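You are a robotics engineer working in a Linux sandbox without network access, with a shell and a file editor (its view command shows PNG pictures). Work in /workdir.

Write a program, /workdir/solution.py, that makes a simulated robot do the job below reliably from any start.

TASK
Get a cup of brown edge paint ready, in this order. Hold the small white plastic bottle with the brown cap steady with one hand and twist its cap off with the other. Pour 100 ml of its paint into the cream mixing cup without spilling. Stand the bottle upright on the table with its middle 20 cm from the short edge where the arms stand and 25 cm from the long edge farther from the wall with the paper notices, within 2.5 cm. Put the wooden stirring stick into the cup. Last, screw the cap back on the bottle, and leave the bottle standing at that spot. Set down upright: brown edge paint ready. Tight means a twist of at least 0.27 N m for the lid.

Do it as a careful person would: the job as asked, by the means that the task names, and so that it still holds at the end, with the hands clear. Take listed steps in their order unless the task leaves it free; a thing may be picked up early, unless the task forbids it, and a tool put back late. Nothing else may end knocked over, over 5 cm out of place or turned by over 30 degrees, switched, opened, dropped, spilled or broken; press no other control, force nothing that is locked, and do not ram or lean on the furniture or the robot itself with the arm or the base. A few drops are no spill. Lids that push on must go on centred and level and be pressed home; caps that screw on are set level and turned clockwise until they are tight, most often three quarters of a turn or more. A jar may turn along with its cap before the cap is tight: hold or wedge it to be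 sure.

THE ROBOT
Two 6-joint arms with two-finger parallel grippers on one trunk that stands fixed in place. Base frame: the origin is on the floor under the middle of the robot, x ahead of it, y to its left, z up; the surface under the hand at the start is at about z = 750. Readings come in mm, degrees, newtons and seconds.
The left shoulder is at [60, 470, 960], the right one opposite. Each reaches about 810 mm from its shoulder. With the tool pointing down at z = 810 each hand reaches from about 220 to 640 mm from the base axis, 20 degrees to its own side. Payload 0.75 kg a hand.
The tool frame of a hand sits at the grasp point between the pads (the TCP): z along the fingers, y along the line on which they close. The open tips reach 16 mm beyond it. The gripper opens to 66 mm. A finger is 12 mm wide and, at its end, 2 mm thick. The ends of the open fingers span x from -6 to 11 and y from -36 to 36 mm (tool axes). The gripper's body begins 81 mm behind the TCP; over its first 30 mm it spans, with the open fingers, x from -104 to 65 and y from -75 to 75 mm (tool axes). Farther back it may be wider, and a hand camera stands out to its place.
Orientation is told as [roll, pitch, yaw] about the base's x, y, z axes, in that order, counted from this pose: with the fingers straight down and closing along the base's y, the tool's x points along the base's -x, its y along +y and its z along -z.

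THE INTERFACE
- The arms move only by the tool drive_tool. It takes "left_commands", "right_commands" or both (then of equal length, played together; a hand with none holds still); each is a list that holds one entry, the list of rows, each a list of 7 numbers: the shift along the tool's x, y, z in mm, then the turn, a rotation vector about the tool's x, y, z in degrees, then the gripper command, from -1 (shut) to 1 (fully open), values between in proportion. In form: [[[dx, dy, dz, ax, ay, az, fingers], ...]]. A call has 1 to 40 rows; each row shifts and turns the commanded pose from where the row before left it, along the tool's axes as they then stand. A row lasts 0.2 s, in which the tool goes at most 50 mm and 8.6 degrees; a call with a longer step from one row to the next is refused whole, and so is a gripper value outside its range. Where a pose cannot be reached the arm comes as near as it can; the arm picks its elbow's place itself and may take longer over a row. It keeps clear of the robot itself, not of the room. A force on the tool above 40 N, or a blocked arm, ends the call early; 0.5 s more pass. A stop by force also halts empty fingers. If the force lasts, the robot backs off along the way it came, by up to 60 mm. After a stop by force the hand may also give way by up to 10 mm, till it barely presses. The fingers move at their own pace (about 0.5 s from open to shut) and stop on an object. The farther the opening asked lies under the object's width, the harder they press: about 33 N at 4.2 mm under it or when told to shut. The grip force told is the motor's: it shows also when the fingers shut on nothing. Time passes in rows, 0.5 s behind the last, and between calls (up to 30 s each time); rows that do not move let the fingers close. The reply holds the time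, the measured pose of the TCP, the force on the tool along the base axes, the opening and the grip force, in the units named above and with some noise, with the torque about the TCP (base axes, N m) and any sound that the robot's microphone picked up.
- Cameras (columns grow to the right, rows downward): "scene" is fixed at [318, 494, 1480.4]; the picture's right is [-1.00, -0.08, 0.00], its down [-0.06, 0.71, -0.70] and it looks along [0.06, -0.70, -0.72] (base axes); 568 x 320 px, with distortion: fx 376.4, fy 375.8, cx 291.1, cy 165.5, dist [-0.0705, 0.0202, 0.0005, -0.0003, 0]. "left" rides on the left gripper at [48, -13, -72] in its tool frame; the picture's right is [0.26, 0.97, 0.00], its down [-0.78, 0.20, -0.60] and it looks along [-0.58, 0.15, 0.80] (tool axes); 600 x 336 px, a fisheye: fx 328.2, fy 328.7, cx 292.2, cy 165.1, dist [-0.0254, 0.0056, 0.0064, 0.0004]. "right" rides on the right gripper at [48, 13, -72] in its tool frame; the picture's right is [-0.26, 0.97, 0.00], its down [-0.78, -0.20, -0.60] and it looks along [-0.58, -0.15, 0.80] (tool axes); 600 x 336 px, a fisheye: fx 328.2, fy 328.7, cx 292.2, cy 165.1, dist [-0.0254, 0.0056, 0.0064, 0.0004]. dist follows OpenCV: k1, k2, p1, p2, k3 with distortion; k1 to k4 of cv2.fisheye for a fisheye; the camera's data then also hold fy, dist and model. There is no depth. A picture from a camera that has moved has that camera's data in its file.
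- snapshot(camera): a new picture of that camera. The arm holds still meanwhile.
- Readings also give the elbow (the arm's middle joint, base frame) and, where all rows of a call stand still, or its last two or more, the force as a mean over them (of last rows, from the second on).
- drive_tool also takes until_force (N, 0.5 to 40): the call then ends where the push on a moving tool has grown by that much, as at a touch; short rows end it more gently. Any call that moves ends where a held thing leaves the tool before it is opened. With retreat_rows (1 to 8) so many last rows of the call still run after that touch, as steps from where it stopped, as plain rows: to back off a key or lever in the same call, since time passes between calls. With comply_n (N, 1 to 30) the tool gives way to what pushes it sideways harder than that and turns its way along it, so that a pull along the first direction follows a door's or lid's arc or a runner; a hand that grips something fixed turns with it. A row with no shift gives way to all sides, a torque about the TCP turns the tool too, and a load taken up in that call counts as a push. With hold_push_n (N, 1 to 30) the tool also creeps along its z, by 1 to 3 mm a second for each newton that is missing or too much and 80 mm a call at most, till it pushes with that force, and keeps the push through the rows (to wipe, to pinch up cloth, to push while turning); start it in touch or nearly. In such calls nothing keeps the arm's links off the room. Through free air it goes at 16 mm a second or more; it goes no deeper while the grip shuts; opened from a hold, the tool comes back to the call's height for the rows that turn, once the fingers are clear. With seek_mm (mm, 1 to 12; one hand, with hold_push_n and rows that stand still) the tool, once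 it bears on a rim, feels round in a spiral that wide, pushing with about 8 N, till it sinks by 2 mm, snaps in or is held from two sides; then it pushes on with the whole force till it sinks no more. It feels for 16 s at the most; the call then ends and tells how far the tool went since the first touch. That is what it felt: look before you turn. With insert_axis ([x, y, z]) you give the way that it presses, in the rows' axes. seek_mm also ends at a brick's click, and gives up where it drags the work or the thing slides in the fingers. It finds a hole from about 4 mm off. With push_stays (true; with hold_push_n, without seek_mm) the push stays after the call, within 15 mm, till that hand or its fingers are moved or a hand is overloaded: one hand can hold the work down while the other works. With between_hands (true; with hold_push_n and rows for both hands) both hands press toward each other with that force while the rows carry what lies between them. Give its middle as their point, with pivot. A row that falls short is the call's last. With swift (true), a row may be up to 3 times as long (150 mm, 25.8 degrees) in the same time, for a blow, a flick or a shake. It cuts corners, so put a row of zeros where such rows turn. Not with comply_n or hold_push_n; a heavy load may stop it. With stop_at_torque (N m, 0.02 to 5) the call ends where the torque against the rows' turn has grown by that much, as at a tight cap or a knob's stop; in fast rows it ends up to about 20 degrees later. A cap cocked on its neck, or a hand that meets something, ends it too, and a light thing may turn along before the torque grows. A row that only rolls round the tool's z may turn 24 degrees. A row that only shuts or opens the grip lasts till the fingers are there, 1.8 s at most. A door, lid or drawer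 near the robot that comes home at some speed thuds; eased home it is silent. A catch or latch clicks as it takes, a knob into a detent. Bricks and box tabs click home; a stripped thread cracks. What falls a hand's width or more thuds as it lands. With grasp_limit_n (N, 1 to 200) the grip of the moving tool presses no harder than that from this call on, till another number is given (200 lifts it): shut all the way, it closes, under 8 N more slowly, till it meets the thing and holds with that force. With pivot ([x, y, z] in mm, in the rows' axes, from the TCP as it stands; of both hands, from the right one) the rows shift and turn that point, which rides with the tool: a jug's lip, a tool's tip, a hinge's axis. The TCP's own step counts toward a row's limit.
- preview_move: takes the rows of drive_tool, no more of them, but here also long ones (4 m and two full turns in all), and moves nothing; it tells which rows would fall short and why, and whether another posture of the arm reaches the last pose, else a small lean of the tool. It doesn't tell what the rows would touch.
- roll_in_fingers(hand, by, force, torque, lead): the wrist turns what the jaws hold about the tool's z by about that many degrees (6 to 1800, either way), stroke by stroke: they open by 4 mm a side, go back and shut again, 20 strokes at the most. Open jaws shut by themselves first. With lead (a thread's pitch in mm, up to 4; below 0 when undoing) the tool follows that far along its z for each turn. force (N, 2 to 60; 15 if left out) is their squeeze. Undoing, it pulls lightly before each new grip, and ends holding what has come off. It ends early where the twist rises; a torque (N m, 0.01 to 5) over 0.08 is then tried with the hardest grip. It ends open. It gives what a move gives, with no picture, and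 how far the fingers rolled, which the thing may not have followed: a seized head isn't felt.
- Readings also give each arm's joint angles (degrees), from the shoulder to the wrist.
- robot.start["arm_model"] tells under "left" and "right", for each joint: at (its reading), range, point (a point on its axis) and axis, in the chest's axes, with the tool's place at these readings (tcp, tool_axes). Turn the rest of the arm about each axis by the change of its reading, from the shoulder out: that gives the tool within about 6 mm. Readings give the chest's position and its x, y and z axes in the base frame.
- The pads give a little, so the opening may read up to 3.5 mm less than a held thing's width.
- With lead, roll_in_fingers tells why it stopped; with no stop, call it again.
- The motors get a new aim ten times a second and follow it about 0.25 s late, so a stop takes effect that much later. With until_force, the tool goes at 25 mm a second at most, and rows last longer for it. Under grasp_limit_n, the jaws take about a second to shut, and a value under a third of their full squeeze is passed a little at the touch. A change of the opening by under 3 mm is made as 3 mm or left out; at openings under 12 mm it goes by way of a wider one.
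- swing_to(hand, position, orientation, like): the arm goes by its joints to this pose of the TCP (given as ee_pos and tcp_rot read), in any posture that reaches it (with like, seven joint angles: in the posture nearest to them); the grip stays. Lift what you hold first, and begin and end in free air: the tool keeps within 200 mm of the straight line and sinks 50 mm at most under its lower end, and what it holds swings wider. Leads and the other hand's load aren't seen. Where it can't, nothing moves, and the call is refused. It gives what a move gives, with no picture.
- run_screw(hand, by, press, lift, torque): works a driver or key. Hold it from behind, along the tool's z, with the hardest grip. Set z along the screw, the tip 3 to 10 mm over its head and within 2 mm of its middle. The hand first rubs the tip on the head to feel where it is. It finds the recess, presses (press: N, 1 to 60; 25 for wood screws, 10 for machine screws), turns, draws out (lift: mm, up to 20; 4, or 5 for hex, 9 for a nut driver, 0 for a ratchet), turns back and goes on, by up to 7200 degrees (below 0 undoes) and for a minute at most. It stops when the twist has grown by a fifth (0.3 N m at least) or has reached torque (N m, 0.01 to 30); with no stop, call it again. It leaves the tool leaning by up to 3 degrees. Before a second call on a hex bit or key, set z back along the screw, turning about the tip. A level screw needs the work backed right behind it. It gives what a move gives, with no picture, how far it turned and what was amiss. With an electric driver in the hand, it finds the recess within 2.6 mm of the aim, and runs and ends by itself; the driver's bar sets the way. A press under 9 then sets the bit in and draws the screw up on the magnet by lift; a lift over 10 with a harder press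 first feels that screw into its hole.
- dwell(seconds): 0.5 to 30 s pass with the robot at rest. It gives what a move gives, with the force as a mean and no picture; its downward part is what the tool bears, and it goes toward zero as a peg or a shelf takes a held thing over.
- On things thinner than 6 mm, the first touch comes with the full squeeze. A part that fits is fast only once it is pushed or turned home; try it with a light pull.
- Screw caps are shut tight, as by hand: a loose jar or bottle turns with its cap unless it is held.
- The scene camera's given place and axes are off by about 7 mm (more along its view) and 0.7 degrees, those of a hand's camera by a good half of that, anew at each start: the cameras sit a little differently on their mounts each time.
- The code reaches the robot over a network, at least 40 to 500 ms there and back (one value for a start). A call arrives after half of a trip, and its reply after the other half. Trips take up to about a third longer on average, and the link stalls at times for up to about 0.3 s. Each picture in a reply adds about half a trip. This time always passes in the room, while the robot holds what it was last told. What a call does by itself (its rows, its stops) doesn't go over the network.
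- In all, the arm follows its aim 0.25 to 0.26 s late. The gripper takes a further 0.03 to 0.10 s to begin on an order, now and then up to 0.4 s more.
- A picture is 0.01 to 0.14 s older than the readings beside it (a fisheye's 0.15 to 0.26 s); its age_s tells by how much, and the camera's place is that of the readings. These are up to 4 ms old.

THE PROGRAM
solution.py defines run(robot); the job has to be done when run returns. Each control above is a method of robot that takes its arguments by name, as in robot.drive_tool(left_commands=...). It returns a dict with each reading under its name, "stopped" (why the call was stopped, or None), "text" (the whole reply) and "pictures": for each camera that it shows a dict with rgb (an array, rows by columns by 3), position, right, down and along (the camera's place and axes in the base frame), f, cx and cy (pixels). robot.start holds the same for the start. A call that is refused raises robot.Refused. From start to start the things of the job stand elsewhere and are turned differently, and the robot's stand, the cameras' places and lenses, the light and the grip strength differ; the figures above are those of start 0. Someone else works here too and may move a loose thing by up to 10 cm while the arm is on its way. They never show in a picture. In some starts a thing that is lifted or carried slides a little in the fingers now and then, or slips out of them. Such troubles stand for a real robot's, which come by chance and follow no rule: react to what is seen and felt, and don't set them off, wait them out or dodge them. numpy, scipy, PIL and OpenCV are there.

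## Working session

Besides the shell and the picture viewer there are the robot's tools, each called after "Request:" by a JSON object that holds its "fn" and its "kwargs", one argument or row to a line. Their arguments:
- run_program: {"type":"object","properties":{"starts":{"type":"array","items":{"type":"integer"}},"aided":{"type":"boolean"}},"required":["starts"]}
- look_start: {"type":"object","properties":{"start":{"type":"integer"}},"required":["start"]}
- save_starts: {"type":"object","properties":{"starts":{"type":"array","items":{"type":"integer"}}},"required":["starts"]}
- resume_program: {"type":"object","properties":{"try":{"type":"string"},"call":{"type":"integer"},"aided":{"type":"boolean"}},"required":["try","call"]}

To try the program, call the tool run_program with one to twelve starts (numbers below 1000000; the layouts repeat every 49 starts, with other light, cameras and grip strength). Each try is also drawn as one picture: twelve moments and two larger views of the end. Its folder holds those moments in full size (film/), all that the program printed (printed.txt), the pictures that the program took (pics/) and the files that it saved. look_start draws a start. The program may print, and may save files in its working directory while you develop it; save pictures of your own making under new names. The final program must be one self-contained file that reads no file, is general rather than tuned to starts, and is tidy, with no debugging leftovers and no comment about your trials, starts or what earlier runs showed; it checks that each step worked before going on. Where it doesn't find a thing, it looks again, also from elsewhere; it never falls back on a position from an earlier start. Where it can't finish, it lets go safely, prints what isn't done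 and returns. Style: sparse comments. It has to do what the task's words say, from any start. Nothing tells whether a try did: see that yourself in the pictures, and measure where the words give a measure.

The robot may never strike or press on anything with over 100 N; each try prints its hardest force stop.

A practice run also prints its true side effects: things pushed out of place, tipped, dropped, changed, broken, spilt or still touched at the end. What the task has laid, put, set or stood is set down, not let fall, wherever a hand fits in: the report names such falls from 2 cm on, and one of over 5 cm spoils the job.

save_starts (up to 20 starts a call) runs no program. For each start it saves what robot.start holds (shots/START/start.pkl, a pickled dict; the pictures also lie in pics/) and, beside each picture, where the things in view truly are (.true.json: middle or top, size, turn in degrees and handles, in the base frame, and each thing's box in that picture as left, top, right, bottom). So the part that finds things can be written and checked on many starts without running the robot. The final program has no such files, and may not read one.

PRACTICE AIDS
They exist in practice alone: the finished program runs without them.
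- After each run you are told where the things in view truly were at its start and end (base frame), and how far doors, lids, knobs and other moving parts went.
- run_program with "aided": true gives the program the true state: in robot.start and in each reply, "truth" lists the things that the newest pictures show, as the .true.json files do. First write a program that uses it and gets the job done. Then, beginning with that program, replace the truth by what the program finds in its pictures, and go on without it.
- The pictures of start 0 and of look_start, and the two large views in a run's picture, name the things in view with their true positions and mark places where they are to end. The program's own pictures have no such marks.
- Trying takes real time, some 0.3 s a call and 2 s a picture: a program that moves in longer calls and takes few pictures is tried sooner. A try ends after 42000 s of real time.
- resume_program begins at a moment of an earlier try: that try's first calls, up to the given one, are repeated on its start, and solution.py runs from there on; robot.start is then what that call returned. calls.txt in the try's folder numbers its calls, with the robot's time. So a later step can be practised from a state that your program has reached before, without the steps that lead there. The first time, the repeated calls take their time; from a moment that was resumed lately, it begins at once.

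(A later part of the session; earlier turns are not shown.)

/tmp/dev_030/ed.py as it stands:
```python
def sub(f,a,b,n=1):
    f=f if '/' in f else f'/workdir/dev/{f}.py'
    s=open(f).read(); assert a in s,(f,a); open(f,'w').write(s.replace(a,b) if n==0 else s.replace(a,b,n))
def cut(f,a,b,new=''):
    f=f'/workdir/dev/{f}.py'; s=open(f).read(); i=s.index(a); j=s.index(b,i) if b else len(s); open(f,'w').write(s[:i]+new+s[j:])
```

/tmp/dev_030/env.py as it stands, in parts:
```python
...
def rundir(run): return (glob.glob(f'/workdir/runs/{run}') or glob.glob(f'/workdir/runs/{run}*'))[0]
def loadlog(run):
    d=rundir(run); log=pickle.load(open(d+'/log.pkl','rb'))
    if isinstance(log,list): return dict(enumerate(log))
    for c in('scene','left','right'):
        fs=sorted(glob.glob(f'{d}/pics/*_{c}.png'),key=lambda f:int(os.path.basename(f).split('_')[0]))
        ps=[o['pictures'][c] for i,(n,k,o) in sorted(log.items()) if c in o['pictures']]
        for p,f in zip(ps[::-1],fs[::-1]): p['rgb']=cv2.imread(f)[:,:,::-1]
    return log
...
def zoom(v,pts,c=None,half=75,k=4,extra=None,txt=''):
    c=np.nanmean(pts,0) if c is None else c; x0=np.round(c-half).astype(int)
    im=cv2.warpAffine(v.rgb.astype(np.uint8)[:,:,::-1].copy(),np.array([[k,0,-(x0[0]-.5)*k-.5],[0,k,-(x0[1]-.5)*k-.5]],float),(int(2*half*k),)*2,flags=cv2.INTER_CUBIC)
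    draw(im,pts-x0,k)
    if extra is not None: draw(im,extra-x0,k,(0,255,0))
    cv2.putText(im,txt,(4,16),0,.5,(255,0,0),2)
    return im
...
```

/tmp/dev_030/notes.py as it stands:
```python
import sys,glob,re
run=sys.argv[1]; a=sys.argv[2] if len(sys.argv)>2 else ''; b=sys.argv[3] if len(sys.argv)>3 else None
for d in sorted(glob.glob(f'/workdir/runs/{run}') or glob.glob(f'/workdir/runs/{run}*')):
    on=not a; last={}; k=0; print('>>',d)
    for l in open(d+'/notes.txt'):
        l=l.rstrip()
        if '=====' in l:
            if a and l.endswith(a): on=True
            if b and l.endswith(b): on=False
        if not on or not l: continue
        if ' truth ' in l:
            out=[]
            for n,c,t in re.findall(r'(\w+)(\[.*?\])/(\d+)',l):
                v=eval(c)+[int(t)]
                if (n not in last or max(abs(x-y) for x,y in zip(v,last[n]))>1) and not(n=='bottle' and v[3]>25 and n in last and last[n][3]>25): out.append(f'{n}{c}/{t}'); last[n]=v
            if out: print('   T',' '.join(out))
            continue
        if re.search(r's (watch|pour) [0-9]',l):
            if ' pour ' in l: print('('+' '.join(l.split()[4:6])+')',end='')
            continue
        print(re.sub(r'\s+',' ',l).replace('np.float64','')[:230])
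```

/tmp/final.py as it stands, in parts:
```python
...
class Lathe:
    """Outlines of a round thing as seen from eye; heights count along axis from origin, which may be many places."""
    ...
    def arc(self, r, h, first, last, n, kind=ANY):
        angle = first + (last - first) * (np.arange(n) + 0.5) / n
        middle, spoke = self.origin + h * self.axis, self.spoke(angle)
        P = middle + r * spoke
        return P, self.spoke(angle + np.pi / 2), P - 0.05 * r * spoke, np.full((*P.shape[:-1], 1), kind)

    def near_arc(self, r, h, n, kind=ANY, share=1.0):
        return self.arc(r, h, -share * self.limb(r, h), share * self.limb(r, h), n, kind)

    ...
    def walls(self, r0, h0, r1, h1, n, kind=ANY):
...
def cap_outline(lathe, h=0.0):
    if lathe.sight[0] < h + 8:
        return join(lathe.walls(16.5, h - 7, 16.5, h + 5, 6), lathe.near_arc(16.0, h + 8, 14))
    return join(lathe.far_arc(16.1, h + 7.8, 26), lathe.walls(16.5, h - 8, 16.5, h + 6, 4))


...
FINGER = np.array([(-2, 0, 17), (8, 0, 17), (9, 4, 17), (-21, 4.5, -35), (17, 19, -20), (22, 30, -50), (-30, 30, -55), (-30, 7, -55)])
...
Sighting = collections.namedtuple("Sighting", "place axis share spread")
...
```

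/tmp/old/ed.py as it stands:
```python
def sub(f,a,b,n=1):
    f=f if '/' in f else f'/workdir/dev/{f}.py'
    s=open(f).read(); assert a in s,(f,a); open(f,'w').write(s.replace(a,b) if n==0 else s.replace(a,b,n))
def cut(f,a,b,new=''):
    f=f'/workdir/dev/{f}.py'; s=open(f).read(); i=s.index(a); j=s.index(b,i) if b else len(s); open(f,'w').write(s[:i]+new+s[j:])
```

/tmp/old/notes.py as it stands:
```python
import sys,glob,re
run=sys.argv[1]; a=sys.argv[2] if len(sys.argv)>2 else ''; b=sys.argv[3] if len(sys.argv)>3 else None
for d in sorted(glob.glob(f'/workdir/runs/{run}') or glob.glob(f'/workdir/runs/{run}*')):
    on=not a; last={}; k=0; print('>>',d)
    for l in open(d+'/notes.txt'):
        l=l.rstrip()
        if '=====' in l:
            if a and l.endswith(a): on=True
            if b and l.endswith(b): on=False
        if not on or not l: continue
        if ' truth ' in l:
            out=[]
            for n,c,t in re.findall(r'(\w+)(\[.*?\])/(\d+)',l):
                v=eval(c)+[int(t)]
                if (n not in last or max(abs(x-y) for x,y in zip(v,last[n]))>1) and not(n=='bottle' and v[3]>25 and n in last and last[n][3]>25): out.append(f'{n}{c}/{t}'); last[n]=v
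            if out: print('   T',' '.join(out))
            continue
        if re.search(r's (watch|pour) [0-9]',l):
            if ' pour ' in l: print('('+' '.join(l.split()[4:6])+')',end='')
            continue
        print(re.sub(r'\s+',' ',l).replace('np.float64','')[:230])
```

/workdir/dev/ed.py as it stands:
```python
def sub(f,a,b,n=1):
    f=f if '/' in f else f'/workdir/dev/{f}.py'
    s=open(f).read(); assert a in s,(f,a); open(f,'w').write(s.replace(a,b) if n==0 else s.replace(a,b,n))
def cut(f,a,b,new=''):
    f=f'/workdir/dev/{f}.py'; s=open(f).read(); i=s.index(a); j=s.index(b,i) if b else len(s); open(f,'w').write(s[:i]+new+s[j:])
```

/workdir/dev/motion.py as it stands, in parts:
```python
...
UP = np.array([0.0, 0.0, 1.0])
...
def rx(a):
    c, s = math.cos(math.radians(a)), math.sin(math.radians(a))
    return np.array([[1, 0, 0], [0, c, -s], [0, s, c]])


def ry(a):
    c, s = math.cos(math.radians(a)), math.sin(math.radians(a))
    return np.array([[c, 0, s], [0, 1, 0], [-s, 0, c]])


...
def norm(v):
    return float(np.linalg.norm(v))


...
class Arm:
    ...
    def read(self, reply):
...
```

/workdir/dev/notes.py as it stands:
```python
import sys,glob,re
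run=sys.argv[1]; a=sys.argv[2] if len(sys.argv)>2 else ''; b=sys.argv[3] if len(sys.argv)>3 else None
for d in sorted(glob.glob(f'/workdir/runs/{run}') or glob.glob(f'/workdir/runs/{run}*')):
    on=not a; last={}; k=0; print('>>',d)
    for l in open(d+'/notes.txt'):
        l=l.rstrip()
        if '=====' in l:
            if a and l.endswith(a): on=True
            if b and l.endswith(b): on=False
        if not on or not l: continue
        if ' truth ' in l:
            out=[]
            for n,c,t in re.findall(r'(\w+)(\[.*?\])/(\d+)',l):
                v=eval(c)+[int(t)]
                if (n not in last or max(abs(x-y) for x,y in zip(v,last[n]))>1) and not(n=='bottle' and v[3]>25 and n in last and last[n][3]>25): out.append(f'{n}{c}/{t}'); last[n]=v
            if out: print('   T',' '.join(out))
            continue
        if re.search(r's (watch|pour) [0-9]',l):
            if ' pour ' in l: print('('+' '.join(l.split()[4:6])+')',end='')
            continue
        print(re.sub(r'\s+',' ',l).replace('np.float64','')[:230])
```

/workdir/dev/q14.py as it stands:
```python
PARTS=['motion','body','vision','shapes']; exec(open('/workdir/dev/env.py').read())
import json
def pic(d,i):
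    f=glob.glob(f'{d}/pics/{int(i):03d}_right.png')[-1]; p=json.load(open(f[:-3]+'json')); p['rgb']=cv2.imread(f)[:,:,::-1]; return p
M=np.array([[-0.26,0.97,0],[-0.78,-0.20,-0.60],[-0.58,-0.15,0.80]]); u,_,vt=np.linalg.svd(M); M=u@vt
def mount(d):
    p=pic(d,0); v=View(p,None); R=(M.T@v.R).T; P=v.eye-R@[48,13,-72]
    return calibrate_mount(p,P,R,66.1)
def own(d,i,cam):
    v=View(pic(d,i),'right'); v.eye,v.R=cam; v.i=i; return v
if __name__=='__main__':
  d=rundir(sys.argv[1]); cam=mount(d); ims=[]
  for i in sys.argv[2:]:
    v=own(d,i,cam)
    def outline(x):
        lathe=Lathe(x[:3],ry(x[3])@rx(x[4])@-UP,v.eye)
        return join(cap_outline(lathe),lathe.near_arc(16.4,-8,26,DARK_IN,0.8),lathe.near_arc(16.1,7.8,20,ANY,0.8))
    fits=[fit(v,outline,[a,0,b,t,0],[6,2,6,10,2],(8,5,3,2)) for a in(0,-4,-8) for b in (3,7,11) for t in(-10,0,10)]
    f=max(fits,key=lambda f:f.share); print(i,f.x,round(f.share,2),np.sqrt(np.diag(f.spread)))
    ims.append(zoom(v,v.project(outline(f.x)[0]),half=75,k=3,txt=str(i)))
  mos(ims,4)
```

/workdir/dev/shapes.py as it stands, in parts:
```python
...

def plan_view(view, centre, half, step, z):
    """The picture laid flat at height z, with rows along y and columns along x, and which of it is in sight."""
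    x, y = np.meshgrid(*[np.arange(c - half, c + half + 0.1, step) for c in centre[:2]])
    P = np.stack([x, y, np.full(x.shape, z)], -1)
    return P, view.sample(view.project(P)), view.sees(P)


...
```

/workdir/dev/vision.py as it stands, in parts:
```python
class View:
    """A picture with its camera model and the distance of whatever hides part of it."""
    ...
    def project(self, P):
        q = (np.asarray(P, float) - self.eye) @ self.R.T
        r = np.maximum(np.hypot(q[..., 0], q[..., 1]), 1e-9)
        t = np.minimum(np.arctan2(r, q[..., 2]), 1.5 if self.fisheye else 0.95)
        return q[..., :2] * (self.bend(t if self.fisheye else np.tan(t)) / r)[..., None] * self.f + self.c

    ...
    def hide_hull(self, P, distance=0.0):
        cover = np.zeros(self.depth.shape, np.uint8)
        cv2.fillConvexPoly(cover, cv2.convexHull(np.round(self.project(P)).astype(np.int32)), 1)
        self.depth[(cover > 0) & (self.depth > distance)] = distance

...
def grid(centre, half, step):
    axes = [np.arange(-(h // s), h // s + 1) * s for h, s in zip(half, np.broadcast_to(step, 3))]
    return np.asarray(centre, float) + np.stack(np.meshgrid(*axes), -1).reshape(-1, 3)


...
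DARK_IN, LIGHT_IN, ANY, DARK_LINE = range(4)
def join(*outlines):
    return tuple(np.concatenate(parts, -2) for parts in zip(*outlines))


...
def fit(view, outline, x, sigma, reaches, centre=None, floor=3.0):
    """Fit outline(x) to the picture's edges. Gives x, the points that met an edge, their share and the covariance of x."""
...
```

```bash
cd /workdir; grep -l "left the tool" runs/*/notes.txt runs/*/printed.txt; grep -h "left the tool" runs/0[23]*/notes.txt | cut -c1-160; ls runs | wc -l; grep -h "bottle in hand" runs/03*/notes.txt | awk '{gsub(/[\[\]]/," "); if (sqrt($6*$6+$7*$7+$8*$8)>5.5) print}' | cut -c1-120; python dev/notes.py 034_start9818 screw_cap | grep -v " learn .*True" | cut -c1-150; grep -n "def look" -A12 dev/job.py | head -3; grep -n "cap=True\|but_cap\|, cap)" dev/*.py
```

```text
runs/023_start7/notes.txt
runs/032_start4925/notes.txt
runs/032_start4928/notes.txt
runs/034_start9809/notes.txt
runs/023_start7/printed.txt
runs/032_start4928/printed.txt
runs/035_start19601/printed.txt
#91 162s STOPPED drive_tool stopped in row 15 (right hand): the held thing left the tool; the commanded pose is now the measured one
<run_path>.Stuck: the right hand was stopped: stopped in row 15 (right hand): the held thing left the tool; the commanded pose is now the measured one
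#245 426s STOPPED drive_tool stopped in row 11 (left hand): the held thing left the tool; the commanded pose is now the measured one
#63 100s STOPPED drive_tool stopped in row 7 (right hand): the held thing left the tool; the commanded pose is now the measured one
<run_path>.Stuck: the right hand was stopped: stopped in row 7 (right hand): the held thing left the tool; the commanded pose is now the measured one
#204 309s STOPPED drive_tool stopped in row 11 (left hand): the held thing left the tool; the commanded pose is now the measured one
84
#284 375s bottle in hand  -5.05  1.22  2.41  0.95 -0.2   0.73  -70.08  -0.72 -12.78 
#172 256s bottle in hand   5.44  0.15 -2.8   0.3   0.9   0.69  -73.98   0.5  -18.57 
#104 158s bottle in hand   5.44 -1.3   0.23  0.62  0.16  0.76  -71.07  -0.27 -19.77 
#200 225s bottle in hand  5.06 1.36 1.84 0.2  0.37  0.76  -65.71   0.14 -20.79 
#104 179s bottle in hand  -5.49  2.5  -2.08 -0.65 -0.87  0.76  -71.22   0.17 -11.58 
>> /workdir/runs/034_start9818
#237 327s ===== screw_cap
#238 328s plan the bottle 18 gap 40 [-59. 59. 74. 1. -35. -2.]
   T bottle[402, -143, 824]/0 cup[588, -53, 795]/0 stick[585, -36, 820]/120 lid[225, -444, 999]/7
#240 335s sight left [ 401.45 -140.82 897.38] [ 1.27 -1.66] 0.83 tool [-53.69 -0.73 77.47] dq [-1.1 0.5 -0.4 3.7 0.8 -1.3]
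#245 340s sight left [ 401.17 -140.49 898.94] [ 0.55 -0.86] 0.78 tool [-71.1 -0.38 36.35] dq [-1.1 0.5 -0.4 3.7 0.8 -1.3]
#247 342s sight left [ 400.11 -139.03 897.58] [-0.28 0.31] 0.86 tool [-73.02 -0.14 11.38] dq [-1.1 0.5 -0.4 3.6 0.8 -1.3]
#254 350s closed left 50.8
#254 350s plan the bottle's mouth 0 gap 40 [ 43. 27. 82. 2. 71. -141.]
   T lid[399, -142, 972]/1
#257 360s cap in hand [ 0.03 0.23 6.28 -0.42 0.57] 0.68 [-0.31 0.13 7.14]
#258 360s sight right [ 399.17 -140.22 897.42] [-1.25 -0.3 ] 0.87 tool [ 1.12 1.83 81.45] dq [ 1.2 0.3 -0.1 -1.5 -0.4 0.5]
   T lid[401, -147, 927]/11
#263 365s sight right [ 399.88 -139.77 897.7 ] [0.02 0.14] 0.82 tool [ 0.27 2.06 36.64] dq [ 1.2 0.3 -0.1 -1.5 -0.5 0.5]
#265 370s hook [ 1.12 -1.66 -0.92] [4. 3. 7.]
#266 372s hook [ 3.4 1.16 -5.05] [-14. -11. -2.]
#267 373s hook [ 0.86 0.81 -4.42] [17. 10. -0.]
#268 375s hook [ 2.48 2.01 -6.01] [-14. -14. -0.]
#269 377s hook [ 1.82 2.42 -7.87] [-13. -14. -2.]
#270 379s hook [ 1.44 2.42 -7.97] [ 5. 5. 14.]
   T lid[403, -141, 897]/1
#272 383s twist 49.42 0.1 [ 1.7 1.1 -8.46] None
#273 386s twist 99.48 0.03 [ 1.68 0.94 -9.06] None
#274 389s twist 149.43 0.04 [ 1.46 0.37 -10.06] None
#275 391s twist 199.41 0.11 [ 1.12 0.21 -10.56] None
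#276 399s twist 249.12 0.23 [ 0.24 0.33 -11.07] None
#277 404s STOPPED drive_tool stopped in row 11 (right hand): the torque grew by the amount asked; the commanded pose is now the measured one
#277 404s twist 261.93 0.07 [ 0.07 0.5 -11.27] None
#278 405s twist 262.13 0.49 [ 0.07 0.5 -11.17] None
   T lid[402, -144, 894]/1
#279 405s ===== leave
#284 416s down 6 [ 1.1 -1.1 -0.1] [-7. 13. 10.]
   T bottle[404, -144, 824]/0 lid[404, -144, 894]/0
#289 422s sight left [ 402.38 -142.43 899.3 ] [ 0.25 -1.31] 0.63 tool [-62.2 0.35 76.93] dq [-1.1 0.6 -0.4 3.7 0.8 -1.4]
#289 422s spot [ 399.62 -137.81 898. ] [ 402.38 -142.43 899.3 ]
#292 432s cpu 19.88
64:    def look(self, camera, cap=False):
65-        view = View(self.robot.snapshot(camera=camera)["pictures"][camera], camera)
66-        view.eye, view.R = self.camera_pose(camera, self.known.x)
dev/finish.py:226:        arm, view = self.right, self.look("right", cap=True)
dev/job.py:69:                hide_hand(view, arm, arm.p, arm.R, cap)
dev/job.py:296:def hide_hand(view, arm, p, R, but_cap=False):
dev/job.py:299:    if arm.holds == "cap" and not but_cap:
```

```bash
cd /workdir; cat runs/023_start7/printed.txt | cut -c1-300 | head; grep -n -B6 -A10 "left the tool; the" runs/023_start7/notes.txt | cut -c1-170 | head -40;  cat runs/032_start4928/printed.txt | cut -c1-300; grep -n -B8 -A3 "STOPPED.*left the tool" runs/032_start4928/notes.txt runs/034_start9809/notes.txt -h| cut -c1-170
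```

```text
survey 0; hold_bottle 25; uncap 42; FAILED Stuck('the right hand was stopped: stopped in row 15 (right hand): the held thing left the tool; the commanded pose is now the measured one')
91-#83 151s learn right bottle True [ 0.  -1.  -2.9 -1.2  0.8] 7.3
92-#83 151s sight right [ 304.7  -140.81  900.47] [0.72 1.11] 0.82 tool [ 0.63 -0.49  1.94] dq [-0.2  0.2  0.1  0.9 -1.7 -2.6]
93-      right truth bottle[300, -144, 824]/0 cup[484, 10, 795]/0 stick[345, 10, 752]/0 lid[300, -144, 897]/0
94-#89 156s learn right bottle True [-0.  -0.9 -2.6 -1.4  0.5] 6.7
95-#89 156s sight right [ 305.07 -140.63  900.26] [0.45 1.29] 0.78 tool [ 0.24 -0.52  1.91] dq [-0.2  0.2  0.1  0.9 -1.8 -2.6]
96-#90 158s cap width 31.8
97:#91 162s STOPPED drive_tool stopped in row 15 (right hand): the held thing left the tool; the commanded pose is now the measured one
98-#91 162s Traceback (most recent call last):
99-  File "solution.py", line 1692, in run
100-    r=getattr(job,step)()
101-  File "solution.py", line 1292, in uncap
102-    self.check(arm, arm.follow([arm.goal - [0, 0, 0, 0, 0, arm.goal[5] + 166]], turn=8, free=False))
103-    ~~~~~~~~~~^^^^^^^^^^^^^^^^^^^^^^^^^^^^^^^^^^^^^^^^^^^^^^^^^^^^^^^^^^^^^^^^^^^^^^^^^^^^^^^^^^^^^^
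104-  File "solution.py", line 833, in check
105-    raise Stuck(f"the {arm.name} hand was stopped: {stopped}")
106:<run_path>.Stuck: the right hand was stopped: stopped in row 15 (right hand): the held thing left the tool; the commanded pose is now the measured one
107-
108-#91 162s cpu 9.28
survey 0; make_room 26; uncap 26; uncap: the right hand was stopped: stopped in row 7 (right hand): the held thing left the tool; the commanded pose is now the measured one
pour 197; stand_bottle 288; put_stick_in 298; screw_cap 329; [263 0.49] leave 380; Brown edge paint ready.
65-#51 88s learn right bottle True [-0.2 -0.1 -0.5  0.2 -0.1] 0.3
66-#51 88s sight right [ 526.79 -118.48  898.33] [-0.11 -0.2 ] 0.77 tool [-0.61 -1.03  2.99] dq [ 0.6  0.2 -0.2 -0.2 -2.2  0.9]
67-      right truth bottle[523, -122, 824]/0 cup[452, 20, 795]/0 stick[283, -12, 752]/0 lid[523, -122, 893]/0
68-#59 94s learn right bottle True [-0.2  0.1 -0.2  0.2 -0.1] 0.2
69-#59 94s sight right [ 526.82 -118.64  898.14] [-0.07 -0.2 ] 0.76 tool [-2.04  0.18  1.47] dq [ 0.6  0.2 -0.2 -0.2 -2.1  0.8]
70-#61 97s closed right 32.4
71-      right truth bottle[523, -122, 824]/0 cup[452, 20, 795]/0 stick[283, -12, 752]/0 lid[523, -122, 894]/0
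72-#62 97s plan carry the bottle 7 gap 40 [41. 20. 91. -1. 55.  5.]
73:#63 100s STOPPED drive_tool stopped in row 7 (right hand): the held thing left the tool; the commanded pose is now the measured one
74-#63 100s TROUBLE 1462, in uncap
75-    self.hold_bottle()
76-    ~~~~~~~~~~~~~~~~^^
--
211-#185 279s pinch left (180, 0, 15)
212-      left truth bottle[452, -91, 824]/0 cup[591, -82, 795]/0 stick[353, 70, 752]/0 lid[222, -432, 996]/9
213-#188 286s stick True [352.56  75.75 154.2 ] [0.22 0.85]
214-      left truth bottle[452, -91, 824]/0 cup[591, -82, 795]/0 stick[353, 70, 752]/0 lid[222, -432, 996]/9
215-#195 294s stick True [352.33  75.21 154.03] [0.29 0.97]
216-#199 301s down 13 [  1.9  -1.4 -10.9] [-6.  9.  9.]
217-#200 302s down 16 [  1.9  -1.6 -11. ] [ 2. -4. 17.]
218-#203 306s stick width 12.9 [-2.48  6.82  9.86] [ 4.85 -0.39 -0.84]
219:#204 309s STOPPED drive_tool stopped in row 11 (left hand): the held thing left the tool; the commanded pose is now the measured one
220-      scene truth bottle[452, -91, 824]/0 cup[591, -82, 795]/0 stick[341, 66, 752]/0 lid[222, -432, 996]/9
221-#208 317s stick [344.84  68.7  155.69]
222-#208 317s pinch left (180, 0, 15)
```

```bash
cd /workdir; python - <<'E'
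exec(open('/workdir/dev/ed.py').read())
sub('shapes','''def plan_view(''','''def find_held_cap(view, near):
    """The cap between the fingers, in the frame of the hand's own view, or None."""
    def outline(x):
        lathe = Lathe(x[:3], ry(x[3]) @ rx(x[4]) @ -UP, view.eye)
        return join(cap_outline(lathe), lathe.near_arc(16.4, -8, 26, DARK_IN, 0.8), lathe.near_arc(16.1, 7.8, 20, ANY, 0.8))

    fits = [fit(view, outline, [*place, turn, 0], [5, 3, 5, 5, 2], (8, 5, 3, 2)) for place in grid(near, [8, 0, 4], 4) for turn in (-8, 0, 8)]
    x, _, share, spread = max(fits, key=lambda found: found.share - 0.005 * (norm(found.x[:3] - near) + abs(found.x[3])))
    return Sighting(x[:3], ry(x[3]) @ -UP, share, spread) if share > 0.5 else None


def plan_view(''')
E
cat > dev/q15.py <<'E'
exec(open('/workdir/dev/q14.py').read().split("if __name__")[0])
import time
def fingers(v,w):
    for s in(1,-1): v.hide_hull((FINGER+[0,w/2,0])*[1,s,1])
for d in sorted(glob.glob('/workdir/runs/'+sys.argv[1]+'*')):
    if not os.path.exists(d+'/log.pkl'): continue
    log=loadlog(os.path.basename(d)); cam=mount(d); out=[]
    notes=open(d+'/notes.txt').read().split('\n')
    k=[int(l.split()[0][1:]) for l in notes if 'cap in hand' in l]; old=[l.split('hand')[1][:42] for l in notes if 'cap in hand' in l]
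    if not k: continue
    idx=[i for i,(n,a,o) in sorted(log.items()) if n=='snapshot' and a['camera']=='right' and i>=k[0]][:5]
    print(os.path.basename(d),old[0])
    for i in idx:
        v=View(log[i][2]['pictures']['right'],'right'); v.eye,v.R=cam; fingers(v,31.9); t0=time.time()
        f=find_held_cap(v,np.array([0,0,7.]))
        print('    ',i,f and (f.place.round(1),round(np.degrees(-f.axis[0]),1),round(f.share,2)),end='')
    print()
print(time.time()-t0)
E
python dev/q15.py 034 | sed 's/array//g; s/np.float64//g'; python dev/q15.py 030 | sed 's/array//g; s/np.float64//g'
```

```text
034_start9805  [ 0.63  0.2   7.76 -0.33 -0.34] 0.42 [-0.
     339 (([0.4, 0.1, 8.9]), (-0.3), (0.66))     340 (([0.6, 0.1, 8.4]), (-0.2), (0.61))     346 (([0.2, 0.1, 9.2]), (0.2), (0.68))     357 (([5.6, 1.8, 3.8]), (-12.3), (0.79))     365 (([3. , 0.7, 6.5]), (0.0), (0.78))
034_start9806  [-0.03  0.22  8.72 -0.47  1.2 ] 0.84 [-0.
     343 (([0.1, 0.1, 8.5]), (1.6), (0.85))     344 (([0.1, 0.1, 8.5]), (1.6), (0.84))     351 (([0.1, 0.1, 8.5]), (2.0), (0.7))     364 (([ 2.8,  1.1, 11.4]), (-12.2), (0.82))     372 (([ 2.7,  1.1, 12.1]), (-20.4), (0.87))
034_start9808  [ 0.31  0.33  7.46 -0.99  0.6 ] 0.86 [-0.
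     252 (([0.4, 0.2, 7.4]), (-0.3), (0.78))     253 (([0.4, 0.2, 7.4]), (-0.2), (0.79))     257 (([2.1, 0.7, 5.2]), (2.2), (0.69))     270 (([ 2.7,  1.3, 11.2]), (-12.3), (0.78))     278 (([-0.5, -0.7, 15.8]), (-1.0), (0.78))
034_start9809  [ 0.62  0.18  8.51  0.14 -0.1 ] 0.69 [0.1
     270 (([1. , 0.2, 8.3]), (-3.0), (0.8))     271 (([1. , 0.2, 8.1]), (-3.0), (0.76))     278 (([7.1, 0.7, 7.6]), (-17.2), (0.81))     291 (([ 1.2,  0.5, 12.9]), (5.1), (0.79))     299 (([ 0.4, -0.3, 20.7]), (-17.3), (0.91))
034_start9810  [-1.43 -0.03  5.42 -0.29  0.38] 0.79 [-1.
     266 (([-1.3,  0. ,  5.5]), (-3.3), (0.85))     267 (([-1.3,  0. ,  5.5]), (-3.3), (0.86))     273 (([-1.4, -0.1,  5.4]), (0.1), (0.68))     285 (([ 0.5,  1. , 12.3]), (-18.8), (0.85))     293 (([-1.9, -0.3, 18.2]), (-19.2), (0.86))
034_start9811  [ 0.97  0.24  9.82 -0.86  0.93] 0.66 [ 0.
     239 (([3.6, 1.8, 7.6]), (-20.9), (0.85))     240 (([3.7, 1.7, 7.6]), (-21.2), (0.89))     247 (([1.1, 0.2, 9.8]), (1.4), (0.65))     259 (([ 4.2,  1.6, 10.6]), (-12.2), (0.79))     268 (([3.4, 0.8, 7.5]), (-0.2), (0.8))
034_start9814  [-3.12 -0.11  8.84  0.29  1.65] 0.74 [-1.
     295 (([-2.9, -0. ,  8.3]), (3.8), (0.83))     296 (([-2.9,  0. ,  8.2]), (3.6), (0.84))     303 (([-2.8,  0.1,  8.1]), (4.2), (0.74))     316 (([-2.9,  0. ,  8.2]), (3.0), (0.78))     332 (([2.7, 1.6, 3.8]), (-15.9), (0.87))
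034_start9816  [ 0.75 -0.    5.86  1.04 -0.17] 0.81 [0.0
     238 (([ 0.8, -0. ,  5.8]), (-0.7), (0.87))     239 (([ 0.8, -0. ,  5.9]), (-0.7), (0.87))     244 (([2.7, 0.4, 3.9]), (1.6), (0.7))     257 (([ 2.7,  1.4, 13.7]), (-22.1), (0.87))     267 (([ 2.3,  0.1, 12.7]), (-22.6), (0.88))
034_start9818  [ 0.03  0.23  6.28 -0.42  0.57] 0.68 [-0.
     257 (([0.2, 0.1, 6.1]), (-0.2), (0.75))     258 (([0.1, 0.1, 6.2]), (-0.7), (0.79))     263 (([0.1, 0.2, 6.1]), (-0.2), (0.69))     271 (([ 1.2,  0.9, 13.7]), (-12.9), (0.88))     279 (([ 0.9,  0.1, 15.2]), (-21.3), (0.87))
034_start9822  [-0.45  0.39  9.26 -0.29  0.82] 0.7 [0.43
     241 (([2.5, 1.4, 6.2]), (-21.3), (0.83))     242 (([2.5, 1.4, 5.9]), (-21.3), (0.88))     249 (([-0.3,  0.2,  9. ]), (2.0), (0.63))     257 (([4. , 1.5, 9.6]), (-19.0), (0.85))     266 (([1.9, 0.8, 6.7]), (2.7), (0.82))
0.3367331027984619
030_start10036  [-0.59  0.22  6.17 -0.49  1.18] 0.81 [-0.
     266 (([-0.2,  0.2,  5.8]), (-2.9), (0.84))     267 (([-0.4,  0.1,  6. ]), (-0.0), (0.85))     273 (([ 2.7, -0.3,  9.8]), (-17.9), (0.77))     286 (([0.6, 0.7, 9. ]), (4.9), (0.81))     294 (([-0.9, -0.1, 12.9]), (4.4), (0.83))
030_start2042  [-0.88 -0.16  7.55  0.92 -0.73] 0.76 [-1.
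     352 (([-0.8, -0.1,  7.5]), (-1.1), (0.79))     353 (([-0.8, -0.2,  7.6]), (-1.1), (0.75))     358 (([-0.9, -0.1,  7.6]), (-0.6), (0.68))     366 (([ 2. ,  1.2, 13.3]), (-20.9), (0.81))     374 (([2.3, 0.7, 5.6]), (-5.0), (0.79))
030_start3058  [-0.1   0.23  9.71 -1.46  2.24] 0.76 [0.6
     292 (([-0. , -0. ,  9.6]), (3.2), (0.81))     293 (([ 1.3,  0.5, 11. ]), (-22.5), (0.91))     300 (([-0.2,  0.1,  9.7]), (3.1), (0.68))     313 (([ 3.6,  1.4, 13.3]), (-21.0), (0.85))     321 (([2.9, 0.6, 6.8]), (0.1), (0.79))
030_start4007  [-0.3   0.52  5.92 -1.41  1.24] 0.8 [-0.5
     241 (([-0.2,  0.3,  6. ]), (-0.7), (0.81))     242 (([-0.2,  0.3,  6. ]), (-0.6), (0.83))     249 (([-0.4,  0.4,  6.1]), (-0.8), (0.68))     262 (([0.9, 1.2, 9.8]), (8.1), (0.76))     270 (([-1.1, -0.1, 13.2]), (5.7), (0.76))
030_start5019  [-1.9   0.42 10.2  -1.39  1.18] 0.81 [-0.
     261 (([-1.9,  0.1, 10.2]), (2.6), (0.78))     262 (([-1.8,  0.2,  9.9]), (2.3), (0.82))     266 (([-1.9,  0.2,  9.9]), (2.4), (0.63))     279 (([4. , 2.1, 4.4]), (-13.6), (0.69))     292 (([0.5, 0.8, 7.5]), (0.8), (0.8))
030_start6073  [-3.1   0.37  5.72 -0.94 -0.69] 0.81 [-1.
     250 (([-2.8,  0.3,  5.4]), (-3.7), (0.81))     251 (([-2.8,  0.3,  5.3]), (-3.8), (0.82))     255 (([-2.5,  0.5,  4.8]), (-3.6), (0.61))     264 (([-2.5,  0.9, 14.4]), (-12.7), (0.77))     272 (([0.4, 0.9, 3.6]), (-8.4), (0.79))
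030_start7011  [ 0.68  0.12  9.51  1.37 -1.51] 0.68 [ 0.
     228 (([0.8, 0.1, 9.5]), (-2.8), (0.7))     229 (([0.9, 0.1, 9.2]), (-3.3), (0.69))     235 (([-1.6, -0.6,  0.8]), (4.0), (0.69))     248 (([ 1.5,  1.1, 12.6]), (5.3), (0.81))     262 (([2.6, 0.8, 7. ]), (1.2), (0.8))
030_start8029  [ 0.89  0.17  7.15 -0.45  1.21] 0.72 [ 0.
     275 (([1. , 0. , 7.1]), (-0.5), (0.81))     276 (([ 0.9, -0.1,  7.4]), (-0.7), (0.74))     281 (([1.2, 0.1, 7. ]), (0.1), (0.59))     294 (([ 1.8,  0.5, 13.1]), (-5.1), (0.75))     302 (([ 3.6,  0.3, 11.1]), (-21.4), (0.85))
030_start9056  [-2.2   0.26  8.84 -0.35  2.13] 0.88 [-1.
     246 (([-2.1,  0.1,  8.8]), (1.3), (0.83))     247 (([-2.1,  0.1,  8.8]), (1.4), (0.8))     251 (([-0.6,  0.4,  7.1]), (3.4), (0.62))     264 (([ 1.3,  2.1, 12.3]), (-19.9), (0.81))     272 (([3.7, 1.9, 4.1]), (-20.4), (0.81))
0.3652825355529785
```

```bash
cd /workdir; cat > dev/q16.py <<'E'
exec(open('/workdir/dev/q14.py').read().split("if __name__")[0])
ims=[]
for a in sys.argv[1:]:
    r,i=a.split(':'); i=int(i); d=glob.glob('/workdir/runs/03*_start'+r)[-1]; log=loadlog(os.path.basename(d)); cam=mount(d)
    v=View(log[i][2]['pictures']['right'],'right'); v.eye,v.R=cam; v.i=i
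    for s in(1,-1): v.hide_hull((FINGER+[0,16,0])*[1,s,1])
    f=find_held_cap(v,np.array([0,0,7.]))
    lathe=Lathe(f.place,f.axis,v.eye); P=join(cap_outline(lathe),lathe.near_arc(16.4,-8,26,DARK_IN,0.8),lathe.near_arc(16.1,7.8,20,ANY,0.8))[0]
    v.rgb=255*(v.rgb/255)**.6
    ims.append(zoom(v,v.project(P),half=90,k=2.5,txt=a+f' {f.place.round(1)} {np.degrees(-f.axis[0]):.0f}'))
mos(ims,4)
E
python dev/q16.py 9811:239 9822:241 3058:293 3058:292 9805:339 9806:364 9818:271 9814:316
```

```text
(no output)
```

View /workdir/view/a.png

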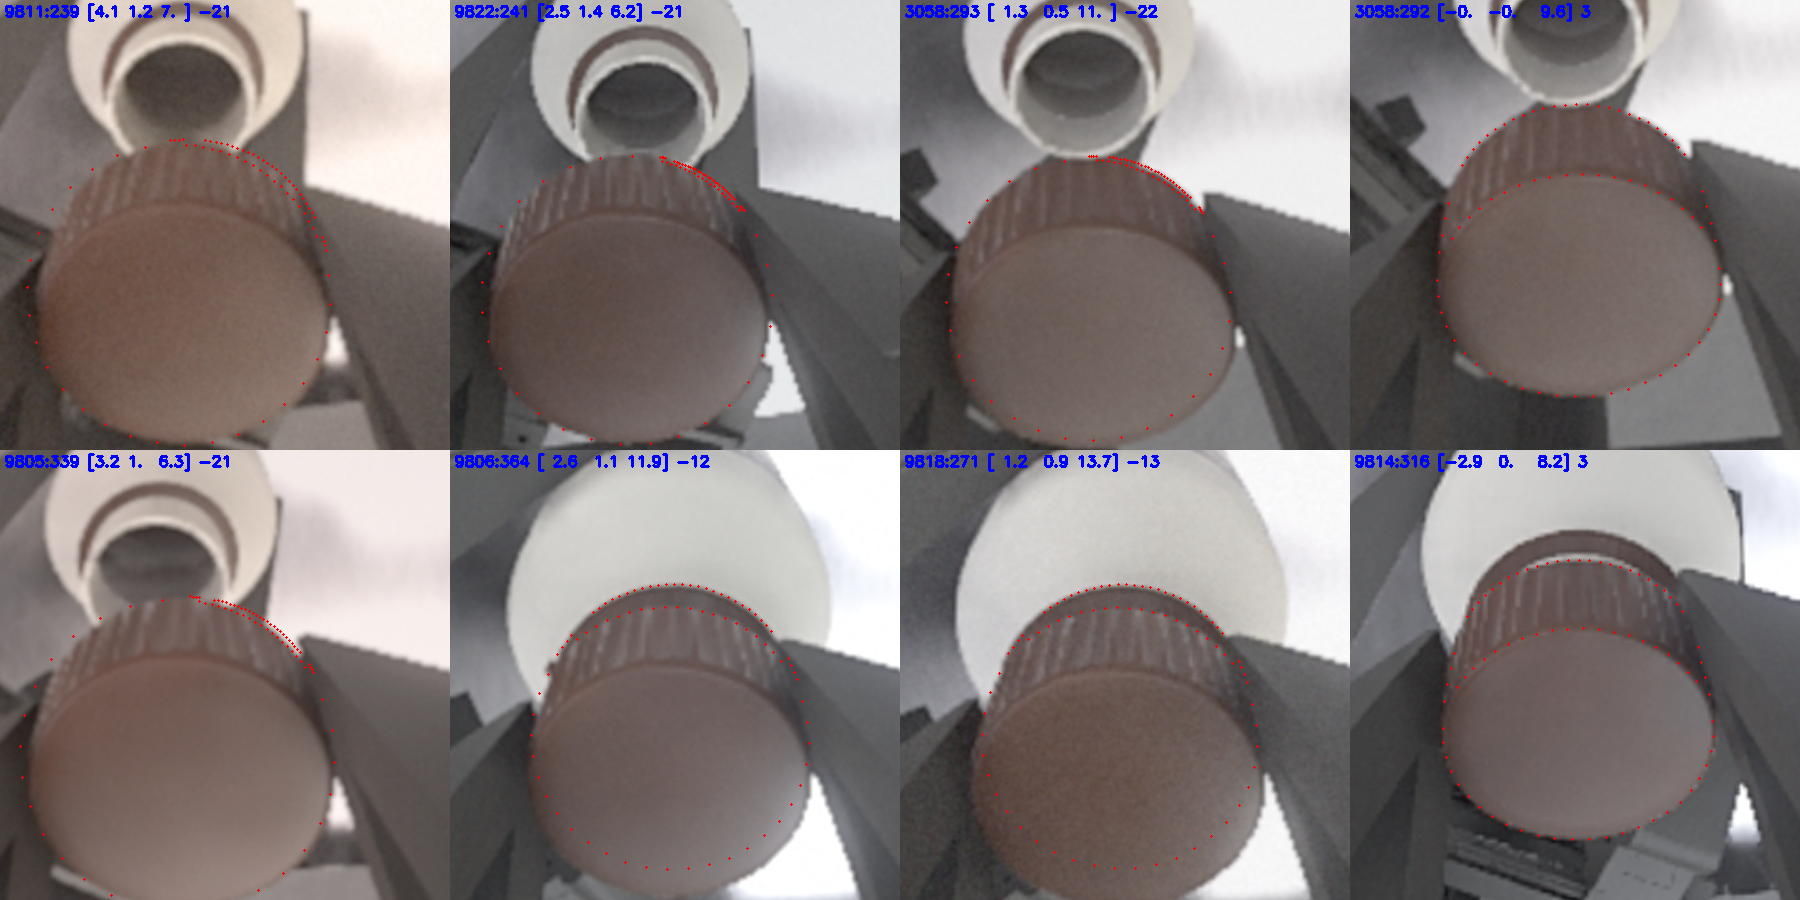

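```bash
cd /workdir; python - <<'E'
exec(open('/workdir/dev/ed.py').read())
cut('shapes','def find_held_cap(','def plan_view(','''def find_held_cap(view, near):
    """The cap as a hand's camera sees it between the fingers, in the tool frame, or None."""
    def outline(x):
        lathe = Lathe(x[:3], ry(x[3]) @ rx(x[4]) @ -UP, view.eye)
        return join(lathe.arc(16.1, 7.8, -np.pi, np.pi, 46), lathe.walls(16.5, -8, 16.5, 6, 4), lathe.arc(16.4, -8, -1, 1, 26, DARK_IN))

    fits = [fit(view, outline, [*place, turn, 0], [4, 1, 4, 3, 1.5], (8, 5, 3, 2)) for place in grid(near, [8, 0, 4], 4) for turn in (-7, 0, 7)]
    x, _, share, spread = max(fits, key=lambda found: found.share - 0.005 * (norm(found.x[:3] - near) + abs(found.x[3])))
    return Sighting(x[:3], ry(x[3]) @ -UP, share, spread) if share > 0.5 else None


''')
s=open('/workdir/dev/q15.py').read().replace("i>=k[0]][:5]","i>=k[0]][:3]").replace("idx=[","idx=[i for i,(n,a,o) in sorted(log.items()) if n=='snapshot' and a['camera']=='right' and i<k[0]][-1:]+[")
open('/workdir/dev/q15.py','w').write(s)
E
for p in 034 030 032; do python dev/q15.py $p | sed 's/array//g; s/np.float64//g; s/[()]//g' | paste - - | sed 's/03._start//; s/\] 0\.[0-9]* \[[-0-9.]*/]/; s/  */ /g'; done
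python - <<'E'
import sys; sys.argv=['']
exec(open('/workdir/dev/q14.py').read().split("if __name__")[0])
d=rundir('035_start19601'); cam=mount(d)
for i in (110,117,203,293,294,310,331,358,380,417,443,471,502,531,560):
    v=own(d,i,cam)
    for s in(1,-1): v.hide_hull((FINGER+[0,16,0])*[1,s,1])
    f=find_held_cap(v,np.array([0,0,7.])); print(i,f and (f.place.round(1),round(np.degrees(-f.axis[0]),1),round(f.share,2)))
E
```

```text
9805 [ 0.63 0.2 7.76 -0.33 -0.34]	 304 [0.1, 0.2, 8.9], 1.7, 0.86 339 [0.4, 0.1, 8.8], -0.2, 0.62 340 [0.6, 0.2, 8.6], -2.7, 0.66 346 [0.3, 0.1, 9.1], 0.2, 0.66
9806 [-0.03 0.22 8.72 -0.47 1.2 ]	 258 [1. , 0.2, 7.2], 1.8, 0.89 343 [0.1, 0.1, 8.5], 1.9, 0.86 344 [0. , 0. , 8.6], 1.7, 0.85 351 [0.1, 0.1, 8.4], 2.0, 0.66
9808 [ 0.31 0.33 7.46 -0.99 0.6 ]	 165 [0.3, 0.3, 7.6], 2.0, 0.92 252 [0.4, 0.2, 7.3], -0.2, 0.81 253 [0.4, 0.2, 7.3], -0.4, 0.8 257 [2.3, 0.7, 5.2], 0.8, 0.67
9809 [ 0.62 0.18 8.51 0.14 -0.1 ]	 163 [0.8, 0.2, 8.5], 1.5, 0.89 270 [1. , 0.2, 8.2], -3.0, 0.8 271 [0.9, 0.2, 8.3], -3.0, 0.75 278 [0.9, 0.3, 8.4], -3.1, 0.66
9810 [-1.43 -0.03 5.42 -0.29 0.38]	 182 [-1.7, -0. , 6.1], 2.0, 0.89 266 [-1.4, -0.1, 5.4], -0.3, 0.79 267 [-1.5, -0.1, 5.5], -0.5, 0.85 273 [-1.4, -0.1, 5.3], -0.2, 0.67
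9811 [ 0.97 0.24 9.82 -0.86 0.93] 0.	 166 [0.9, 0.2, 5.2], 1.8, 0.88 239 [1.2, 0.2, 9.5], 0.9, 0.71 240 [1. , 0.2, 9.7], 0.6, 0.7 247 [1. , 0.2, 9.9], 1.3, 0.65
9814 [-3.12 -0.11 8.84 0.29 1.65]	 198 [-2.8, 0.2, 8.2], 5.9, 0.88 295 [-2.8, 0. , 8.1], 4.0, 0.81 296 [-2.9, -0. , 8.3], 3.9, 0.82 303 [-2.7, 0.1, 8. ], 4.3, 0.69
9816 [ 0.75 -0. 5.86 1.04 -0.17]	 168 [0.6, 0.1, 6.2], 1.4, 0.87 238 [ 0.8, -0. , 5.9], -0.8, 0.83 239 [ 0.8, -0. , 5.9], -0.8, 0.85 244 [2.8, 0.4, 3.7], 1.7, 0.67
9818 [ 0.03 0.23 6.28 -0.42 0.57]	 173 [-0.1, 0.3, 6.6], 2.0, 0.87 257 [0.2, 0.1, 6.1], -0.3, 0.73 258 [0.1, 0.1, 6.3], -0.3, 0.79 263 [0.1, 0.2, 6.3], -0.2, 0.69
9822 [-0.45 0.39 9.26 -0.29 0.82]	 165 [0.6, 0.2, 7.1], -0.3, 0.82 241 [-0.5, 0.3, 9.2], 1.4, 0.73 242 [-0.4, 0.1, 9.5], -1.2, 0.71 249 [-0.4, 0.2, 9. ], 1.8, 0.63
0.2947044372558594	
10036 [-0.59 0.22 6.17 -0.49 1.18]	 216 [-0.7, 0.1, 6.7], 1.1, 0.88 266 [-0.4, 0.1, 5.9], 0.0, 0.84 267 [-0.4, 0.2, 5.9], 0.2, 0.81 273 [-0.5, 0.1, 6.1], 0.2, 0.61
2042 [-0.88 -0.16 7.55 0.92 -0.73]	 266 [-0.9, 0. , 7.8], 1.7, 0.88 352 [-0.8, -0.2, 7.6], -1.1, 0.81 353 [-0.8, -0.2, 7.5], -0.8, 0.75 358 [-0.9, -0.1, 7.6], -0.6, 0.67
3058 [-0.1 0.23 9.71 -1.46 2.24]	 204 [0.8, 0.2, 6.3], 2.0, 0.86 292 [-0.1, 0.1, 9.5], 4.3, 0.75 293 [-0.1, -0. , 9.7], 3.0, 0.77 300 [-0.1, 0.1, 9.7], 3.3, 0.63
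4007 [-0.3 0.52 5.92 -1.41 1.24]	 170 [-0.4, 0.4, 6.3], 1.5, 0.88 241 [-0.2, 0.3, 6. ], -0.8, 0.81 242 [-0.2, 0.3, 5.9], -0.8, 0.82 249 [-0.4, 0.5, 6.1], -0.9, 0.7
5019 [-1.9 0.42 10.2 -1.39 1.18]	 172 [-1. , 0.4, 6.1], 0.5, 0.79 261 [-1.9, 0.1, 10.1], 2.5, 0.74 262 [-1.9, 0.2, 9.9], 2.4, 0.78 266 [-1.9, 0.2, 10. ], 2.6, 0.64
6073 [-3.1 0.37 5.72 -0.94 -0.69]	 165 [-2.3, 0.2, 5.6], 1.8, 0.85 250 [-2.8, 0.3, 5.4], -3.8, 0.82 251 [-2.8, 0.4, 5.4], -3.7, 0.82 255 [-9.2, -1.1, 4.6], -1.6, 0.63
7011 [ 0.68 0.12 9.51 1.37 -1.51] 0.	 160 [0.3, 0.4, 7.4], -0.4, 0.89 228 [0.9, 0.1, 9.3], -2.7, 0.71 229 [0.7, 0.1, 9.5], -2.4, 0.7 235 [1.9, 0.6, 8.1], 0.3, 0.61
8029 [ 0.89 0.17 7.15 -0.45 1.21] 0.	 187 [0.8, 0.1, 7.5], 2.1, 0.88 275 [1. , 0. , 7.3], -0.6, 0.79 276 [ 1. , -0. , 7.3], -0.7, 0.77 281 [1.3, 0.2, 6.9], 0.3, 0.64
9056 [-2.2 0.26 8.84 -0.35 2.13]	 164 [-1.5, 0.3, 6.3], 1.5, 0.89 246 [-2.1, 0.1, 8.7], 1.4, 0.8 247 [-2.1, 0.2, 8.7], 1.5, 0.82 251 [-2.1, 0.2, 8.8], 1.7, 0.63
0.2890918254852295	
4909 [-2.02 0.28 9.02 -0.39 1.45]	 222 [-1.9, 0.2, 8.9], 3.8, 0.8 269 [-1.9, 0.2, 8.7], 1.9, 0.81 270 [-1.9, 0.2, 8.6], 2.0, 0.86 275 [-1.8, 0.1, 8.7], 2.5, 0.71
4912 [-0.67 0.15 7.08 1.62 0.22] 0.	 195 [-0.9, 0.2, 7.7], 1.4, 0.89 283 [-0.7, 0.1, 7.3], -1.2, 0.81 284 [-0.7, 0.2, 7.3], -1.3, 0.82 290 [-0.8, 0.1, 7.5], -1.0, 0.63
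4915 [-2.41 0.2 8.23 -1.09 1.55]	 177 [-1.7, 0. , 7.3], 2.2, 0.93 264 [-2.4, -0.1, 8.3], 0.9, 0.78 265 [-2.4, -0.1, 8.4], 0.4, 0.83 271 [-2.4, 0.1, 8.2], 0.8, 0.65
4925 [ 0.67 -0.11 9.23 0.74 -0.76]	 171 [0.5, 0.1, 9.2], 2.1, 0.9 311 [0.7, 0. , 9.3], -3.0, 0.79 312 [ 0.8, -0. , 9.3], -3.1, 0.81 317 [0.8, 0.3, 9.1], -2.9, 0.64
4928 [-2.43 -0.05 9.43 0.85 1.14]	 287 [-2. , 0.1, 5.7], 2.1, 0.87 350 [-2.5, -0. , 9.5], -0.3, 0.79 351 [-2.5, -0. , 10. ], 2.0, 0.81 358 [-2.2, 0.1, 9.6], 3.1, 0.73
4933 [-1.41 0.18 8.2 1.01 -0.06]	 245 [-1.5, 0.3, 8.2], 3.7, 0.88 329 [-1.4, 0.2, 8. ], 0.4, 0.81 330 [-1.4, 0.2, 7.9], 0.9, 0.81 337 [-2.3, -0.2, 9.1], 0.4, 0.69
4944 [-0.24 0.24 6.09 -0.85 1.12]	 173 [-0.3, 0.2, 6.2], 1.8, 0.91 253 [-0.1, 0.1, 5.9], -0.4, 0.85 254 [-0.1, 0.1, 5.9], -0.5, 0.86 261 [-0.1, 0.4, 6.2], -2.7, 0.67
0.29470157623291016	
110 (array([0.3, 0.1, 9. ]), np.float64(0.9), np.float64(0.72))
117 (array([-3.4,  0.3,  9.2]), np.float64(5.9), np.float64(0.9))
203 (array([-3.4,  0.3,  9.3]), np.float64(5.9), np.float64(0.91))
293 (array([-7.5,  0. ,  8.6]), np.float64(3.3), np.float64(0.83))
294 (array([-7.6, -0. ,  8.7]), np.float64(3.1), np.float64(0.84))
310 (array([-8. ,  0.1,  7.8]), np.float64(-1.3), np.float64(0.85))
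331 (array([-8.1,  0.1,  7.7]), np.float64(-1.3), np.float64(0.75))
358 (array([-8.1,  0.2,  7.7]), np.float64(-1.5), np.float64(0.79))
380 (array([-8.2,  0.1,  7.9]), np.float64(-0.4), np.float64(0.82))
417 (array([-8.7,  0.2,  7.9]), np.float64(-0.4), np.float64(0.73))
443 (array([-8.7,  0.2,  7.9]), np.float64(0.2), np.float64(0.75))
471 (array([-9.3,  0.1,  8.4]), np.float64(0.3), np.float64(0.75))
502 (array([-9.6,  0.1,  8.5]), np.float64(0.3), np.float64(0.82))
531 (array([-9.8,  0.1,  8.5]), np.float64(0.1), np.float64(0.81))
560 (array([-10. ,  -0. ,   8.4]), np.float64(-0.0), np.float64(0.63))
```

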